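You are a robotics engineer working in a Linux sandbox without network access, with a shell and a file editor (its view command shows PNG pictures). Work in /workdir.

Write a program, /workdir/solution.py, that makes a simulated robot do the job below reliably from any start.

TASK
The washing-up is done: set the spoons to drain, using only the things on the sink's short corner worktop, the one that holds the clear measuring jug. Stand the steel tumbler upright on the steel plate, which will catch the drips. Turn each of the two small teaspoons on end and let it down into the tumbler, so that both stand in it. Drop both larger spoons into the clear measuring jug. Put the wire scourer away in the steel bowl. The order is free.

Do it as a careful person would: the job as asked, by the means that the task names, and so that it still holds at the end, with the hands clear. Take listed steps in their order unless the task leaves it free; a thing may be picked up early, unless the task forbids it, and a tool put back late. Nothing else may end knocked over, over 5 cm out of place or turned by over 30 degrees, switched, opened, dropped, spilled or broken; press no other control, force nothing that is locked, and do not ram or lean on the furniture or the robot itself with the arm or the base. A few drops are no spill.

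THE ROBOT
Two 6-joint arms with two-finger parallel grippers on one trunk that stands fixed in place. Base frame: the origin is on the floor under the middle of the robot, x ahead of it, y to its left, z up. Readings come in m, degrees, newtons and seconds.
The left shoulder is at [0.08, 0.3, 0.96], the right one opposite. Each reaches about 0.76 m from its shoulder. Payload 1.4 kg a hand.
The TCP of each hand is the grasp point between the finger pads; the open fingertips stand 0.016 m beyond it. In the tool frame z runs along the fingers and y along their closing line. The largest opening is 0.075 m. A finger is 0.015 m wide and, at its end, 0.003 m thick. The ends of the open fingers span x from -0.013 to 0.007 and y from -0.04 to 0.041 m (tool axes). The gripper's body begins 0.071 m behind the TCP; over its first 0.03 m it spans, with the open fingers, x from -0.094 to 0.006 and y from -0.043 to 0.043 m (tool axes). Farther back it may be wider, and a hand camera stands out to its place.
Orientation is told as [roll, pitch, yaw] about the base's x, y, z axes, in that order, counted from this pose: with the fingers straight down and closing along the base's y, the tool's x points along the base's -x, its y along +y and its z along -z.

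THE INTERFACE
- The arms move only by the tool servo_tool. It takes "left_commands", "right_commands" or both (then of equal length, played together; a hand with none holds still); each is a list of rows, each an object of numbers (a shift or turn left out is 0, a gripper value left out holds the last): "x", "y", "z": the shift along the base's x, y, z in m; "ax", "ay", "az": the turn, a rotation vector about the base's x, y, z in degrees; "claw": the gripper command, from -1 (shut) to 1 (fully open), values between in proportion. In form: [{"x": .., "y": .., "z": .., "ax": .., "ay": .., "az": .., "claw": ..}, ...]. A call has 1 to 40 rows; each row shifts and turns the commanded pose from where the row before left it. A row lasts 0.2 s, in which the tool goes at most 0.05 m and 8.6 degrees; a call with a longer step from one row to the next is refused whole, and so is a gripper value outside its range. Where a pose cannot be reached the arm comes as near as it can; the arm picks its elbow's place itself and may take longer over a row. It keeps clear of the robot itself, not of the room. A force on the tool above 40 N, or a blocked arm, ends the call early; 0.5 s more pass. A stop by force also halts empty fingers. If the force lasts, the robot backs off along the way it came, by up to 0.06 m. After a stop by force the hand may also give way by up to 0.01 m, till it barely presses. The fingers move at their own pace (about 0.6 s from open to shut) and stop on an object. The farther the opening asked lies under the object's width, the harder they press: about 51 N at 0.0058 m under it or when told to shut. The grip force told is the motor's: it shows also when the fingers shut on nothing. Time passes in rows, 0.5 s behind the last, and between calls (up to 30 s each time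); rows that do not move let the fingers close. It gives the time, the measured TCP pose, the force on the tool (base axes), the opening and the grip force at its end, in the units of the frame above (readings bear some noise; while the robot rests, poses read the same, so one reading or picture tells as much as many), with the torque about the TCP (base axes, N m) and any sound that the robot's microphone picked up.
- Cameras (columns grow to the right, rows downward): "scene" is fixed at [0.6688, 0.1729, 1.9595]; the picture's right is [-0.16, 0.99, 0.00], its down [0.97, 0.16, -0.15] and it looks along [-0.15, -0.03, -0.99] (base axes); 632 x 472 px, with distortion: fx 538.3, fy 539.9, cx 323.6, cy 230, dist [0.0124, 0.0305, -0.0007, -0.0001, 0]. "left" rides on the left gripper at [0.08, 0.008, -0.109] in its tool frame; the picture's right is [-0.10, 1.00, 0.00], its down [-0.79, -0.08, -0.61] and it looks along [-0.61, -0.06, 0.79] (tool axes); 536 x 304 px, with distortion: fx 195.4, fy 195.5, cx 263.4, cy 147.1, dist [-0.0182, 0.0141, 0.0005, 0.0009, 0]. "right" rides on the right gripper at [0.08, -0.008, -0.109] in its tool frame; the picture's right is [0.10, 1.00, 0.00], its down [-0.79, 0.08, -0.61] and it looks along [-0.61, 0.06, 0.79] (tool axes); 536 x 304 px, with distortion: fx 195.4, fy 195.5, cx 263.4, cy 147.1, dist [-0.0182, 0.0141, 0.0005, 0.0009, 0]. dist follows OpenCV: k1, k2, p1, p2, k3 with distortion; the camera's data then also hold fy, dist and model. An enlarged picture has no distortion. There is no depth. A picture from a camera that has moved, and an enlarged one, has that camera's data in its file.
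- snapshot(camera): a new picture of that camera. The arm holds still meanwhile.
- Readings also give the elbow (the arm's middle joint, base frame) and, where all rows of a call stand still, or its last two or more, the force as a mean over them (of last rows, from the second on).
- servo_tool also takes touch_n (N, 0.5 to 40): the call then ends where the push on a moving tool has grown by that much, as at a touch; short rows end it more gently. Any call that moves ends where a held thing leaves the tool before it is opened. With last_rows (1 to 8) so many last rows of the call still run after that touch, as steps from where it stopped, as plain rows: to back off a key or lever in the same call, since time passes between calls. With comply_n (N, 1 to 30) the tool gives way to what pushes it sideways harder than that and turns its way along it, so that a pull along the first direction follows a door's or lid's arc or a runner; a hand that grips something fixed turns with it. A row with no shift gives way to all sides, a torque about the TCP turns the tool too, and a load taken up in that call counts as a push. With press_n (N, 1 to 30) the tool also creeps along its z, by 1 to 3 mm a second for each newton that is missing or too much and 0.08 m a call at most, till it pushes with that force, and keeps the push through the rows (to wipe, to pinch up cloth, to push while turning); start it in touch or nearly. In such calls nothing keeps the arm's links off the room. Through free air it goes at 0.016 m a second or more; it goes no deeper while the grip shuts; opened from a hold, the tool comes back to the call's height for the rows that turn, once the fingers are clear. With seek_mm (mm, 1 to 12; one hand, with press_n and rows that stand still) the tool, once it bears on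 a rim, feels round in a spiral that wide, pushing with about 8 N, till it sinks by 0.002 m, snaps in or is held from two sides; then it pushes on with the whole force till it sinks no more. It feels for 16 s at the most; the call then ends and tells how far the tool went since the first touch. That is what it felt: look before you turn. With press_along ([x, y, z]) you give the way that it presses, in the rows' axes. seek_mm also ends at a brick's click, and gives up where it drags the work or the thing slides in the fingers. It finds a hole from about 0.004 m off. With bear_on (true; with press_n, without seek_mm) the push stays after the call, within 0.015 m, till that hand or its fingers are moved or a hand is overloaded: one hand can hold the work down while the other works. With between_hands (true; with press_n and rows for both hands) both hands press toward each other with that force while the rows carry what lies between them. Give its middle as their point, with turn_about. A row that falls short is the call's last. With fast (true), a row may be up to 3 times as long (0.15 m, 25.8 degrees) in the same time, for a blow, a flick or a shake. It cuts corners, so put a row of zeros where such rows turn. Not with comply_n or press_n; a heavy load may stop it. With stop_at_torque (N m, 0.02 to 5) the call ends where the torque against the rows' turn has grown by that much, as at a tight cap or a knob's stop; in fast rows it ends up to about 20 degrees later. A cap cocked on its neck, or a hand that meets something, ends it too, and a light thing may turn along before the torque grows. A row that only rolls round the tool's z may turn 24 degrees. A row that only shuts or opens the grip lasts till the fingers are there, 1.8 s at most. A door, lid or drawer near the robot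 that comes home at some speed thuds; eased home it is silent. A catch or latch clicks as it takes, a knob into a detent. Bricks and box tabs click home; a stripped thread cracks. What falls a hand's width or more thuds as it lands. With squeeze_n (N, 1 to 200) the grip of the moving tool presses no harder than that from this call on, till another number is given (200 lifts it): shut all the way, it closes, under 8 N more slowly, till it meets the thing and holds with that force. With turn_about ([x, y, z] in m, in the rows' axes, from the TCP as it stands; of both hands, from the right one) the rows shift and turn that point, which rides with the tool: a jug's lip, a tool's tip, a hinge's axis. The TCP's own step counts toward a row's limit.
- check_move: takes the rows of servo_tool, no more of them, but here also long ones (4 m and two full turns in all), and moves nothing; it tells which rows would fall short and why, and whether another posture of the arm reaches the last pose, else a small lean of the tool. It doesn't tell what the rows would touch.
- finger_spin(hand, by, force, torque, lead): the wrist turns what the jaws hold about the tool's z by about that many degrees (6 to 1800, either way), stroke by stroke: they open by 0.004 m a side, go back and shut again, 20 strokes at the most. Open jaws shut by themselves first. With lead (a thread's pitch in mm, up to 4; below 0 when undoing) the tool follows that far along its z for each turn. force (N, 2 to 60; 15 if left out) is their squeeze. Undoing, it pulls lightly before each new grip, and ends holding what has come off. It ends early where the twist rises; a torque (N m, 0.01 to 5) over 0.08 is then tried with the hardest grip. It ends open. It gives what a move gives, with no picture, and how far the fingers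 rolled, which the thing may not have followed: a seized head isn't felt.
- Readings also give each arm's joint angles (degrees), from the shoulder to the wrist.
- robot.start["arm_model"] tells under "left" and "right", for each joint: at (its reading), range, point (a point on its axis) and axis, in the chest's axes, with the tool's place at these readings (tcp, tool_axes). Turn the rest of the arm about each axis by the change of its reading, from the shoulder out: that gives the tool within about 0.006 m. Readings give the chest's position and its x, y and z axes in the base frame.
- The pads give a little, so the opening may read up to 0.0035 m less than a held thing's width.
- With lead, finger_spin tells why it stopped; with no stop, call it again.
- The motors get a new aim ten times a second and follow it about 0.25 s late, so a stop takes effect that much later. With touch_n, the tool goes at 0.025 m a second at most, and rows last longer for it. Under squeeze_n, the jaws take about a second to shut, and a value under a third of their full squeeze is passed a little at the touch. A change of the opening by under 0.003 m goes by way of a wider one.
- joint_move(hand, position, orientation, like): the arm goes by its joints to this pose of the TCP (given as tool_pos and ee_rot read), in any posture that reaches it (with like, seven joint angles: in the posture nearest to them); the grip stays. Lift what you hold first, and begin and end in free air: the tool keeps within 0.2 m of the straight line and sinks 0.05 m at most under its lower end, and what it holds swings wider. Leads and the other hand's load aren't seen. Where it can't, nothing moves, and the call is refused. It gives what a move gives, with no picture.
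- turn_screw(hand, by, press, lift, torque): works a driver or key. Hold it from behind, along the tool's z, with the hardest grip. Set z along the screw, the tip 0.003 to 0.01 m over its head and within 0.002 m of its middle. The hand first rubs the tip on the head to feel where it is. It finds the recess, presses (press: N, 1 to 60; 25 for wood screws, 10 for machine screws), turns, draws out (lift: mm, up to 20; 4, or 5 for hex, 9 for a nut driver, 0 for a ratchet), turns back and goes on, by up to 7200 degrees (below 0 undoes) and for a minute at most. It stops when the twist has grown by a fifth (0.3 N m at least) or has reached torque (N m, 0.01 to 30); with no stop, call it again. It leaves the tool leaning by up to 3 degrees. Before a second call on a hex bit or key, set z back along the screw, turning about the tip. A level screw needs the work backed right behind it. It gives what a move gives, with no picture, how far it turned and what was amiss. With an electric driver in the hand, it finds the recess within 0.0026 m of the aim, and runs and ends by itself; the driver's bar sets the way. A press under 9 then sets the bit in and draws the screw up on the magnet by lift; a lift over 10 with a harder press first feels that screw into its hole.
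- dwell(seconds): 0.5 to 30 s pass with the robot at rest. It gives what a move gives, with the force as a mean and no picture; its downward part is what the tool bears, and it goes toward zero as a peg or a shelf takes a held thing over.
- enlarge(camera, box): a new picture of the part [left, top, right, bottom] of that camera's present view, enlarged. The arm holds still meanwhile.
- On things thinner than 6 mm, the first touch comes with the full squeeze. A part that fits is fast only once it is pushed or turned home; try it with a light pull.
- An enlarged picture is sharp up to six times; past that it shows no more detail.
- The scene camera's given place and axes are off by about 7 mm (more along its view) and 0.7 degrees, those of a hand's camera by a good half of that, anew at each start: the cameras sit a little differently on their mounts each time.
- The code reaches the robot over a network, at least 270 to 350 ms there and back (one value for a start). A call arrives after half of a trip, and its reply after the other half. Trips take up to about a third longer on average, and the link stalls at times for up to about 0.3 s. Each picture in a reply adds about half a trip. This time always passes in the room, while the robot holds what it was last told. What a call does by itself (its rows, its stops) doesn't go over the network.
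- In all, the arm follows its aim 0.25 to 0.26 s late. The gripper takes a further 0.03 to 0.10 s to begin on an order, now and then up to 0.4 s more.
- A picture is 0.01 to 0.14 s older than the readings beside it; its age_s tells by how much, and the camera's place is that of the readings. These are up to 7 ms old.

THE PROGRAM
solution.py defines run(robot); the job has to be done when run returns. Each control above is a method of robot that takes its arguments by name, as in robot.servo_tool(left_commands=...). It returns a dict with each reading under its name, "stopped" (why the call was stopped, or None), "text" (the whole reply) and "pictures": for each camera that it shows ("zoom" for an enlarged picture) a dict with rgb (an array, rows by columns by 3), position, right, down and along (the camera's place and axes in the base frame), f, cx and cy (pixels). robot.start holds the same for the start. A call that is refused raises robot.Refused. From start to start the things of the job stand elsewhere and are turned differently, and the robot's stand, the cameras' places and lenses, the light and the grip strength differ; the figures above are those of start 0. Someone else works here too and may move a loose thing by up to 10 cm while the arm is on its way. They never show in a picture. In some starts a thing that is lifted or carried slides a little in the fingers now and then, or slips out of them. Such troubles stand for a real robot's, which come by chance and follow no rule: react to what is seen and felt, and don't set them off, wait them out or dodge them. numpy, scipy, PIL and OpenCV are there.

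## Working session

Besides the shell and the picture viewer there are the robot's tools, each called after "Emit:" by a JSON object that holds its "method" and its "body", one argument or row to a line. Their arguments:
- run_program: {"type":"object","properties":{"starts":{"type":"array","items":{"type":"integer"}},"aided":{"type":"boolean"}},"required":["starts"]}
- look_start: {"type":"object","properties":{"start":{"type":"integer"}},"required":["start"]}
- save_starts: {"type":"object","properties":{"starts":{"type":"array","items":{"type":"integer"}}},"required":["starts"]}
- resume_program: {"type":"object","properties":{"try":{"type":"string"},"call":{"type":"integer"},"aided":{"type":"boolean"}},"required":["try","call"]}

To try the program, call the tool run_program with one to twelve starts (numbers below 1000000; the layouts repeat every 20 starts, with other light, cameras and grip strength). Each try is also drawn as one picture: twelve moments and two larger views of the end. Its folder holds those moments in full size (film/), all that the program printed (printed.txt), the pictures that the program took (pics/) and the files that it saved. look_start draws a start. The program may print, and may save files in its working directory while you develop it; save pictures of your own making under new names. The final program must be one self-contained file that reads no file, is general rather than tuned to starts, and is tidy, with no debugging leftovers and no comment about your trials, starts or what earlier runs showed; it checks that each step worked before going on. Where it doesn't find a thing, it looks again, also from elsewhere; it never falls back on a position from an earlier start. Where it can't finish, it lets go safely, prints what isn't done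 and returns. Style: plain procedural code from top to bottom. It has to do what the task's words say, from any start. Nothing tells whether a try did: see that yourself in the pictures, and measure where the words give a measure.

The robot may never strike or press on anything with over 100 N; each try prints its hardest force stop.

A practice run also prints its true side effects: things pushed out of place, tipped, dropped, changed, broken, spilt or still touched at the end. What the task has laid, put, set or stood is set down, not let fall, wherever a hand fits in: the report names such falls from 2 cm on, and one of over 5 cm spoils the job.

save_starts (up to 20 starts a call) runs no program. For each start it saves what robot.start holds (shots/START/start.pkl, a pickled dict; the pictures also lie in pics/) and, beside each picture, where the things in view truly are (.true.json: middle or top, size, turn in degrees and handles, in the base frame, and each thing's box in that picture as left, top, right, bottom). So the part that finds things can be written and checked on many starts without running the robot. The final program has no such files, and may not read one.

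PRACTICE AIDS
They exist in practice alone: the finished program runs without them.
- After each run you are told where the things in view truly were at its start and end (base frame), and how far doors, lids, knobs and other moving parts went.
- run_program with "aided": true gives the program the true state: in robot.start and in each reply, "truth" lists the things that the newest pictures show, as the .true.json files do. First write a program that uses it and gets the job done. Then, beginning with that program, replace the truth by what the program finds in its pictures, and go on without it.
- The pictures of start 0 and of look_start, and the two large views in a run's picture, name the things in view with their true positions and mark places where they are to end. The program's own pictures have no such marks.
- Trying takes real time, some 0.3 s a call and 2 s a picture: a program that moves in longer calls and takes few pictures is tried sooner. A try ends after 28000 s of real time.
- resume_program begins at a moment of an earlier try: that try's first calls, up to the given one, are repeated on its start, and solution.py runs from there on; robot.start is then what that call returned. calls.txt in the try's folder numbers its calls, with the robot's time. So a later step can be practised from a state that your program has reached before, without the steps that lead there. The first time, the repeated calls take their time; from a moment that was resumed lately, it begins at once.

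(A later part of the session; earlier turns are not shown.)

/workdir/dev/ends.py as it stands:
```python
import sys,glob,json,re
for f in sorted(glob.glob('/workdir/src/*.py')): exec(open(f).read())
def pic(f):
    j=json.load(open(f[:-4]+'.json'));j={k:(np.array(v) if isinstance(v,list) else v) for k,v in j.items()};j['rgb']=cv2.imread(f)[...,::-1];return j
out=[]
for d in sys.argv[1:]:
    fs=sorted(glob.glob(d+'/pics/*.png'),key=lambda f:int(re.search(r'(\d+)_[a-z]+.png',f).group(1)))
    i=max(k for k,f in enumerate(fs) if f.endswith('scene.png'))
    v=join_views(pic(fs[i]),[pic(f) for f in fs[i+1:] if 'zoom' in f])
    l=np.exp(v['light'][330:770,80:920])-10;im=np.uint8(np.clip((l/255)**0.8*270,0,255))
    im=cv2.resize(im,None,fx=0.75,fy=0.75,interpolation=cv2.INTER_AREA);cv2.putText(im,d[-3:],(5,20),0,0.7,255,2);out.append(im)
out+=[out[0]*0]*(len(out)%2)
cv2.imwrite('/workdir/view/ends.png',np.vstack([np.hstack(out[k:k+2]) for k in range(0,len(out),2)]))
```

Emit:
{"method": "run_program", "body": {
  "starts": [200,201,202,203,204,205,206,207,208,209]
}}

```text
start 200: the program ran to its end; ended at 595 s after 297 calls; force stops 0; side effects: none; picture: runs/044_start200/film.png
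truly, at the start (base frame, m): steel tumbler middle [0.545, 0.384, 0.866], turned -83.0 degrees; steel dinner plate middle [0.734, 0.397, 0.83], turned -172.0 degrees; teaspoon middle [0.445, 0.408, 0.827], turned 94.0 degrees; tumbler top [0.545, 0.384, 0.824], turned -83.0 degrees; teaspoon middle [0.449, 0.261, 0.827], turned -177.0 degrees; spoon middle [0.45, 0.198, 0.829], turned -8.0 degrees; measuring jug middle [0.691, 0.126, 0.892], turned 176.0 degrees; spoon middle [0.407, 0.055, 0.829], turned 173.0 degrees; steel scourer middle [0.36, -0.06, 0.837], turned -156.0 degrees; used steel bowl middle [0.694, -0.066, 0.845], turned 65.0 degrees; sink unit cupboard door middle [0.374, 0.218, 0.47], turned to 0.0 degrees (shut 0.0, open 94.0)
truly, at the end (base frame, m): steel tumbler middle [0.746, 0.397, 0.87], turned -85.0 degrees; steel dinner plate middle [0.734, 0.397, 0.83], turned -172.0 degrees; teaspoon middle [0.756, 0.398, 0.89], turned 178.0 degrees; tumbler top [0.746, 0.397, 0.828], turned -85.0 degrees; teaspoon middle [0.762, 0.399, 0.891], turned 175.0 degrees; spoon middle [0.719, 0.136, 0.906], turned -33.0 degrees; measuring jug middle [0.692, 0.126, 0.892], turned 176.0 degrees; spoon middle [0.721, 0.125, 0.902], turned 173.0 degrees; steel scourer middle [0.709, -0.059, 0.846], turned -176.0 degrees; used steel bowl middle [0.694, -0.066, 0.845], turned 65.0 degrees
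truly, parts that move: sink unit cupboard door turns from 0 (shut) to 94 (open) degrees: 0 at the start, 0 to 0 on the way, 0 at the end; tap spout turns from 0 (shut) to 60 (open) degrees: 0 at the start, 0 to 0 on the way, 0 at the end; tap lever turns from 0 (shut) to 40 (open) degrees: 0 at the start, 0 to 0 on the way, 0 at the end
The job is done.

start 201: the program ran to its end; ended at 636 s after 311 calls; force stops 0; side effects: none; picture: runs/044_start201/film.png
truly, at the start (base frame, m): steel tumbler middle [0.459, 0.498, 0.866], turned 44.0 degrees; steel dinner plate middle [0.74, 0.415, 0.83], turned 8.0 degrees; teaspoon middle [0.339, 0.461, 0.827], turned 130.0 degrees; tumbler top [0.459, 0.498, 0.824], turned 44.0 degrees; teaspoon middle [0.386, 0.357, 0.827], turned -8.0 degrees; spoon middle [0.411, 0.258, 0.829], turned -2.0 degrees; measuring jug middle [0.63, 0.173, 0.892], turned -175.0 degrees; spoon middle [0.387, 0.154, 0.829], turned 171.0 degrees; steel scourer middle [0.39, -0.011, 0.837], turned -66.0 degrees; used steel bowl middle [0.569, 0.0, 0.845], turned 102.0 degrees; tap spout middle [0.747, -0.36, 1.092], turned to 0.0 degrees (shut 0.0, open 60.0); plug middle [0.819, -0.263, 0.836], turned -90.0 degrees
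truly, at the end (base frame, m): steel tumbler middle [0.733, 0.414, 0.87], turned -15.0 degrees; steel dinner plate middle [0.74, 0.415, 0.83], turned 8.0 degrees; teaspoon middle [0.747, 0.416, 0.893], turned -168.0 degrees; tumbler top [0.733, 0.414, 0.828], turned -15.0 degrees; teaspoon middle [0.755, 0.418, 0.893], turned 14.0 degrees; spoon middle [0.647, 0.164, 0.905], turned -20.0 degrees; measuring jug middle [0.631, 0.173, 0.892], turned -175.0 degrees; spoon middle [0.67, 0.169, 0.909], turned 168.0 degrees; steel scourer middle [0.578, -0.004, 0.841], turned -53.0 degrees; used steel bowl middle [0.569, 0.0, 0.845], turned 102.0 degrees
truly, parts that move: tap spout turns from 0 (shut) to 60 (open) degrees: 0 at the start, 0 to 0 on the way, 0 at the end
put: the tumbler no longer shows where it was
The job is done.

start 202: the program ran to its end; ended at 562 s after 300 calls; force stops 0; side effects: none; picture: runs/044_start202/film.png
truly, at the start (base frame, m): steel tumbler middle [0.431, 0.386, 0.866], turned 33.0 degrees; steel dinner plate middle [0.65, 0.346, 0.83], turned 94.0 degrees; teaspoon middle [0.416, 0.306, 0.827], turned -2.0 degrees; teaspoon middle [0.452, 0.243, 0.827], turned 7.0 degrees; spoon middle [0.478, 0.18, 0.829], turned 0.0 degrees; measuring jug middle [0.79, 0.102, 0.892], turned 86.0 degrees; spoon middle [0.458, 0.017, 0.829], turned -99.0 degrees; steel scourer middle [0.369, -0.032, 0.837], turned 94.0 degrees; used steel bowl middle [0.586, -0.008, 0.845], turned -178.0 degrees; sink unit cupboard door middle [0.374, 0.218, 0.47], turned to 0.0 degrees (shut 0.0, open 94.0)
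truly, at the end (base frame, m): steel tumbler middle [0.652, 0.345, 0.87], turned 23.0 degrees; steel dinner plate middle [0.65, 0.346, 0.83], turned 94.0 degrees; teaspoon middle [0.658, 0.345, 0.891], turned 6.0 degrees; teaspoon middle [0.67, 0.346, 0.895], turned 6.0 degrees; spoon middle [0.747, 0.088, 0.916], turned 129.0 degrees; measuring jug middle [0.79, 0.102, 0.892], turned 86.0 degrees; spoon middle [0.79, 0.081, 0.905], turned -41.0 degrees; steel scourer middle [0.592, -0.014, 0.841], turned 113.0 degrees; used steel bowl middle [0.586, -0.008, 0.845], turned -178.0 degrees
truly, parts that move: sink unit cupboard door turns from 0 (shut) to 94 (open) degrees: 0 at the start, 0 to 0 on the way, 0 at the end
The job is done.

start 203: the program ran to its end; ended at 548 s after 253 calls; force stops 0; side effects: none; picture: runs/044_start203/film.png
truly, at the start (base frame, m): steel tumbler middle [0.415, 0.553, 0.866], turned -120.0 degrees; steel dinner plate middle [0.783, 0.495, 0.83], turned -146.0 degrees; teaspoon middle [0.468, 0.394, 0.827], turned 166.0 degrees; tumbler top [0.415, 0.553, 0.824], turned -120.0 degrees; teaspoon middle [0.45, 0.33, 0.827], turned 0.0 degrees; spoon middle [0.435, 0.273, 0.829], turned 179.0 degrees; measuring jug middle [0.773, 0.188, 0.892], turned 67.0 degrees; spoon middle [0.392, 0.176, 0.829], turned 158.0 degrees; steel scourer middle [0.415, 0.027, 0.837], turned 45.0 degrees; used steel bowl middle [0.589, 0.036, 0.845], turned -171.0 degrees; sink unit cupboard door middle [0.374, 0.318, 0.47], turned to 0.0 degrees (shut 0.0, open 94.0); tap spout middle [0.797, -0.31, 1.092], turned to 0.0 degrees (shut 0.0, open 60.0)
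truly, at the end (base frame, m): steel tumbler middle [0.749, 0.486, 0.87], turned -171.0 degrees; steel dinner plate middle [0.783, 0.495, 0.83], turned -146.0 degrees; teaspoon middle [0.76, 0.495, 0.891], turned -152.0 degrees; tumbler top [0.749, 0.486, 0.828], turned -171.0 degrees; teaspoon middle [0.77, 0.489, 0.894], turned 11.0 degrees; spoon middle [0.784, 0.173, 0.907], turned 170.0 degrees; measuring jug middle [0.773, 0.189, 0.892], turned 67.0 degrees; spoon middle [0.776, 0.172, 0.905], turned 169.0 degrees; steel scourer middle [0.598, 0.032, 0.841], turned 55.0 degrees; used steel bowl middle [0.589, 0.036, 0.845], turned -171.0 degrees
truly, parts that move: sink unit cupboard door turns from 0 (shut) to 94 (open) degrees: 0 at the start, 0 to 0 on the way, 0 at the end; tap spout turns from 0 (shut) to 60 (open) degrees: 0 at the start, 0 to 0 on the way, 0 at the end
The job is done.

start 204: the program ran to its end; ended at 695 s after 311 calls; force stops 0; side effects: none; picture: runs/044_start204/film.png
truly, at the start (base frame, m): steel tumbler middle [0.447, 0.447, 0.866], turned -175.0 degrees; steel dinner plate middle [0.78, 0.361, 0.83], turned -145.0 degrees; teaspoon middle [0.546, 0.384, 0.827], turned -96.0 degrees; tumbler top [0.447, 0.447, 0.824], turned -175.0 degrees; teaspoon middle [0.412, 0.306, 0.827], turned -158.0 degrees; spoon middle [0.49, 0.213, 0.829], turned 171.0 degrees; measuring jug middle [0.753, 0.135, 0.892], turned 6.0 degrees; spoon middle [0.471, 0.085, 0.829], turned 161.0 degrees; steel scourer middle [0.362, -0.064, 0.837], turned -40.0 degrees; used steel bowl middle [0.696, -0.063, 0.845], turned 172.0 degrees; sink unit cupboard door middle [0.374, 0.218, 0.47], turned to 0.0 degrees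 (shut 0.0, open 94.0)
truly, at the end (base frame, m): steel tumbler middle [0.762, 0.361, 0.87], turned 139.0 degrees; steel dinner plate middle [0.78, 0.361, 0.83], turned -145.0 degrees; teaspoon middle [0.78, 0.355, 0.895], turned -43.0 degrees; teaspoon middle [0.774, 0.362, 0.889], turned -176.0 degrees; spoon middle [0.76, 0.129, 0.909], turned 166.0 degrees; measuring jug middle [0.753, 0.135, 0.892], turned 6.0 degrees; spoon middle [0.745, 0.131, 0.904], turned 165.0 degrees; steel scourer middle [0.711, -0.057, 0.846], turned -56.0 degrees; used steel bowl middle [0.696, -0.063, 0.845], turned 172.0 degrees
truly, parts that move: sink unit cupboard door turns from 0 (shut) to 94 (open) degrees: 0 at the start, 0 to 0 on the way, 0 at the end; tap spout turns from 0 (shut) to 60 (open) degrees: 0 at the start, 0 to 0 on the way, 0 at the end; tap lever turns from 0 (shut) to 40 (open) degrees: 0 at the start, 0 to 0 on the way, 0 at the end
put: the left arm stopped: stopped in row 15 (left hand): the held thing left the tool; the commanded pose is now the measured one
The job is done.

start 205: the program ran to its end; ended at 531 s after 259 calls; force stops 0; side effects: none; picture: runs/044_start205/film.png
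truly, at the start (base frame, m): steel tumbler middle [0.419, 0.483, 0.866], turned -106.0 degrees; steel dinner plate middle [0.608, 0.414, 0.83], turned 13.0 degrees; teaspoon middle [0.326, 0.418, 0.827], turned 72.0 degrees; tumbler top [0.419, 0.483, 0.824], turned -106.0 degrees; teaspoon middle [0.373, 0.288, 0.827], turned -5.0 degrees; spoon middle [0.47, 0.175, 0.829], turned -164.0 degrees; measuring jug middle [0.748, 0.197, 0.892], turned 12.0 degrees; spoon middle [0.368, 0.087, 0.829], turned 3.0 degrees; steel scourer middle [0.497, -0.048, 0.837], turned 75.0 degrees; used steel bowl middle [0.663, -0.017, 0.845], turned 35.0 degrees; tap spout middle [0.747, -0.36, 1.092], turned to 0.0 degrees (shut 0.0, open 60.0); sink unit cupboard door middle [0.324, 0.268, 0.47], turned to 0.0 degrees (shut 0.0, open 94.0); tap lever middle [0.825, -0.42, 0.892], turned to 0.0 degrees (shut 0.0, open 40.0)
truly, at the end (base frame, m): steel tumbler middle [0.609, 0.415, 0.87], turned -122.0 degrees; steel dinner plate middle [0.608, 0.414, 0.83], turned 13.0 degrees; teaspoon middle [0.616, 0.415, 0.891], turned 15.0 degrees; tumbler top [0.609, 0.415, 0.828], turned -122.0 degrees; teaspoon middle [0.627, 0.421, 0.895], turned 11.0 degrees; spoon middle [0.757, 0.187, 0.91], turned 169.0 degrees; measuring jug middle [0.748, 0.197, 0.892], turned 12.0 degrees; spoon middle [0.741, 0.206, 0.906], turned -8.0 degrees; steel scourer middle [0.671, -0.022, 0.841], turned 84.0 degrees; used steel bowl middle [0.663, -0.017, 0.845], turned 35.0 degrees
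truly, parts that move: tap spout turns from 0 (shut) to 60 (open) degrees: 0 at the start, 0 to 0 on the way, 0 at the end; sink unit cupboard door turns from 0 (shut) to 94 (open) degrees: 0 at the start, 0 to 0 on the way, 0 at the end; tap lever turns from 0 (shut) to 40 (open) degrees: 0 at the start, 0 to 0 on the way, 0 at the end
The job is done.

start 206: the program ran to its end; ended at 720 s after 364 calls; force stops 0; side effects: none; picture: runs/044_start206/film.png
truly, at the start (base frame, m): steel tumbler middle [0.508, 0.461, 0.866], turned 15.0 degrees; steel dinner plate middle [0.783, 0.393, 0.83], turned 91.0 degrees; teaspoon middle [0.404, 0.411, 0.827], turned 86.0 degrees; tumbler top [0.508, 0.461, 0.824], turned 15.0 degrees; teaspoon middle [0.491, 0.304, 0.827], turned 61.0 degrees; spoon middle [0.478, 0.18, 0.829], turned 0.0 degrees; measuring jug middle [0.705, 0.14, 0.892], turned 0.0 degrees; spoon middle [0.432, 0.066, 0.829], turned 5.0 degrees; steel scourer middle [0.365, -0.119, 0.837], turned -23.0 degrees; used steel bowl middle [0.712, -0.063, 0.845], turned 20.0 degrees; sink unit cupboard door middle [0.374, 0.218, 0.47], turned to 0.0 degrees (shut 0.0, open 94.0)
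truly, at the end (base frame, m): steel tumbler middle [0.753, 0.388, 0.87], turned -58.0 degrees; steel dinner plate middle [0.783, 0.393, 0.83], turned 91.0 degrees; teaspoon middle [0.768, 0.389, 0.893], turned -175.0 degrees; tumbler top [0.753, 0.388, 0.828], turned -58.0 degrees; teaspoon middle [0.773, 0.396, 0.894], turned -11.0 degrees; spoon middle [0.691, 0.126, 0.907], turned 0.0 degrees; measuring jug middle [0.704, 0.14, 0.892], turned 0.0 degrees; spoon middle [0.693, 0.137, 0.905], turned -16.0 degrees; steel scourer middle [0.72, -0.057, 0.841], turned -35.0 degrees; used steel bowl middle [0.712, -0.063, 0.845], turned 20.0 degrees
truly, parts that move: sink unit cupboard door turns from 0 (shut) to 94 (open) degrees: 0 at the start, 0 to 0 on the way, 0 at the end; tap spout turns from 0 (shut) to 60 (open) degrees: 0 at the start, 0 to 0 on the way, 0 at the end; tap lever turns from 0 (shut) to 40 (open) degrees: 0 at the start, 0 to 0 on the way, 0 at the end
take: the scourer no longer shows where it was
take: the spoon no longer shows where it was
The job is done.

start 207: the program ran to its end; ended at 593 s after 294 calls; force stops 0; side effects: none; picture: runs/044_start207/film.png
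truly, at the start (base frame, m): steel tumbler middle [0.346, 0.47, 0.866], turned 42.0 degrees; steel dinner plate middle [0.626, 0.425, 0.83], turned -2.0 degrees; teaspoon middle [0.346, 0.373, 0.827], turned -4.0 degrees; tumbler top [0.346, 0.47, 0.824], turned 42.0 degrees; teaspoon middle [0.4, 0.28, 0.827], turned 0.0 degrees; spoon middle [0.428, 0.23, 0.829], turned 0.0 degrees; measuring jug middle [0.797, 0.186, 0.892], turned 16.0 degrees; spoon middle [0.352, 0.119, 0.829], turned 36.0 degrees; steel scourer middle [0.397, -0.01, 0.837], turned 5.0 degrees; used steel bowl middle [0.629, 0.0, 0.845], turned -104.0 degrees; tap spout middle [0.747, -0.36, 1.092], turned to 0.0 degrees (shut 0.0, open 60.0); tap lever middle [0.825, -0.42, 0.892], turned to 0.0 degrees (shut 0.0, open 40.0)
truly, at the end (base frame, m): steel tumbler middle [0.624, 0.425, 0.87], turned 23.0 degrees; steel dinner plate middle [0.626, 0.425, 0.83], turned -3.0 degrees; teaspoon middle [0.643, 0.431, 0.894], turned 6.0 degrees; tumbler top [0.624, 0.425, 0.828], turned 23.0 degrees; teaspoon middle [0.631, 0.424, 0.891], turned 19.0 degrees; spoon middle [0.791, 0.193, 0.907], turned -29.0 degrees; measuring jug middle [0.797, 0.186, 0.892], turned 16.0 degrees; spoon middle [0.787, 0.182, 0.904], turned -7.0 degrees; steel scourer middle [0.639, -0.004, 0.841], turned 17.0 degrees; used steel bowl middle [0.629, 0.0, 0.845], turned -104.0 degrees
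truly, parts that move: tap spout turns from 0 (shut) to 60 (open) degrees: 0 at the start, 0 to 0 on the way, 0 at the end; tap lever turns from 0 (shut) to 40 (open) degrees: 0 at the start, 0 to 0 on the way, 0 at the end
take: the spoon no longer shows where it was
The job is done.

start 208: the program ran to its end; ended at 633 s after 306 calls; force stops 0; side effects: none; picture: runs/044_start208/film.png
truly, at the start (base frame, m): steel tumbler middle [0.363, 0.417, 0.866], turned 83.0 degrees; steel dinner plate middle [0.803, 0.389, 0.83], turned -40.0 degrees; teaspoon middle [0.503, 0.349, 0.827], turned 47.0 degrees; tumbler top [0.363, 0.417, 0.824], turned 83.0 degrees; teaspoon middle [0.45, 0.23, 0.827], turned 0.0 degrees; spoon middle [0.478, 0.18, 0.829], turned 0.0 degrees; measuring jug middle [0.705, 0.14, 0.892], turned 0.0 degrees; spoon middle [0.395, 0.071, 0.829], turned 169.0 degrees; steel scourer middle [0.389, -0.092, 0.837], turned -170.0 degrees; used steel bowl middle [0.709, -0.004, 0.845], turned -175.0 degrees; sink unit cupboard door middle [0.374, 0.218, 0.47], turned to 0.0 degrees (shut 0.0, open 94.0)
truly, at the end (base frame, m): steel tumbler middle [0.773, 0.386, 0.87], turned 41.0 degrees; steel dinner plate middle [0.803, 0.389, 0.83], turned -40.0 degrees; teaspoon middle [0.791, 0.396, 0.892], turned -19.0 degrees; tumbler top [0.773, 0.386, 0.828], turned 41.0 degrees; teaspoon middle [0.785, 0.388, 0.893], turned 5.0 degrees; spoon middle [0.703, 0.153, 0.907], turned -30.0 degrees; measuring jug middle [0.705, 0.14, 0.892], turned 0.0 degrees; spoon middle [0.705, 0.132, 0.907], turned 162.0 degrees; steel scourer middle [0.717, 0.003, 0.841], turned -171.0 degrees; used steel bowl middle [0.709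, -0.003, 0.845], turned -174.0 degrees
truly, parts that move: sink unit cupboard door turns from 0 (shut) to 94 (open) degrees: 0 at the start, 0 to 0 on the way, 0 at the end; tap spout turns from 0 (shut) to 60 (open) degrees: 0 at the start, 0 to 0 on the way, 0 at the end
take: the teaspoon no longer shows where it was
The job is done.

start 209: the program ran to its end; ended at 687 s after 348 calls; force stops 0; side effects: none; picture: runs/044_start209/film.png
truly, at the start (base frame, m): steel tumbler middle [0.543, 0.43, 0.866], turned -169.0 degrees; steel dinner plate middle [0.773, 0.435, 0.83], turned 134.0 degrees; teaspoon middle [0.5, 0.36, 0.827], turned 0.0 degrees; tumbler top [0.543, 0.43, 0.824], turned -169.0 degrees; teaspoon middle [0.527, 0.295, 0.827], turned -165.0 degrees; spoon middle [0.528, 0.23, 0.829], turned 0.0 degrees; measuring jug middle [0.749, 0.207, 0.892], turned 177.0 degrees; spoon middle [0.484, 0.148, 0.829], turned -12.0 degrees; steel scourer middle [0.431, -0.034, 0.837], turned 152.0 degrees; used steel bowl middle [0.705, 0.007, 0.845], turned 83.0 degrees; sink unit cupboard door middle [0.424, 0.268, 0.47], turned to 0.0 degrees (shut 0.0, open 94.0)
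truly, at the end (base frame, m): steel tumbler middle [0.767, 0.435, 0.87], turned 179.0 degrees; steel dinner plate middle [0.773, 0.435, 0.83], turned 134.0 degrees; teaspoon middle [0.775, 0.434, 0.891], turned 16.0 degrees; tumbler top [0.767, 0.435, 0.828], turned 179.0 degrees; teaspoon middle [0.782, 0.439, 0.891], turned -163.0 degrees; spoon middle [0.78, 0.221, 0.907], turned -33.0 degrees; measuring jug middle [0.749, 0.207, 0.892], turned 178.0 degrees; spoon middle [0.773, 0.211, 0.902], turned -11.0 degrees; steel scourer middle [0.717, 0.002, 0.844], turned 171.0 degrees; used steel bowl middle [0.705, 0.007, 0.845], turned 83.0 degrees
truly, parts that move: sink unit cupboard door turns from 0 (shut) to 94 (open) degrees: 0 at the start, 0 to 0 on the way, 0 at the end
take: the teaspoon no longer shows where it was
put: the left arm stopped: stopped in row 11 (left hand): the held thing left the tool; the commanded pose is now the measured one
The job is done.
```

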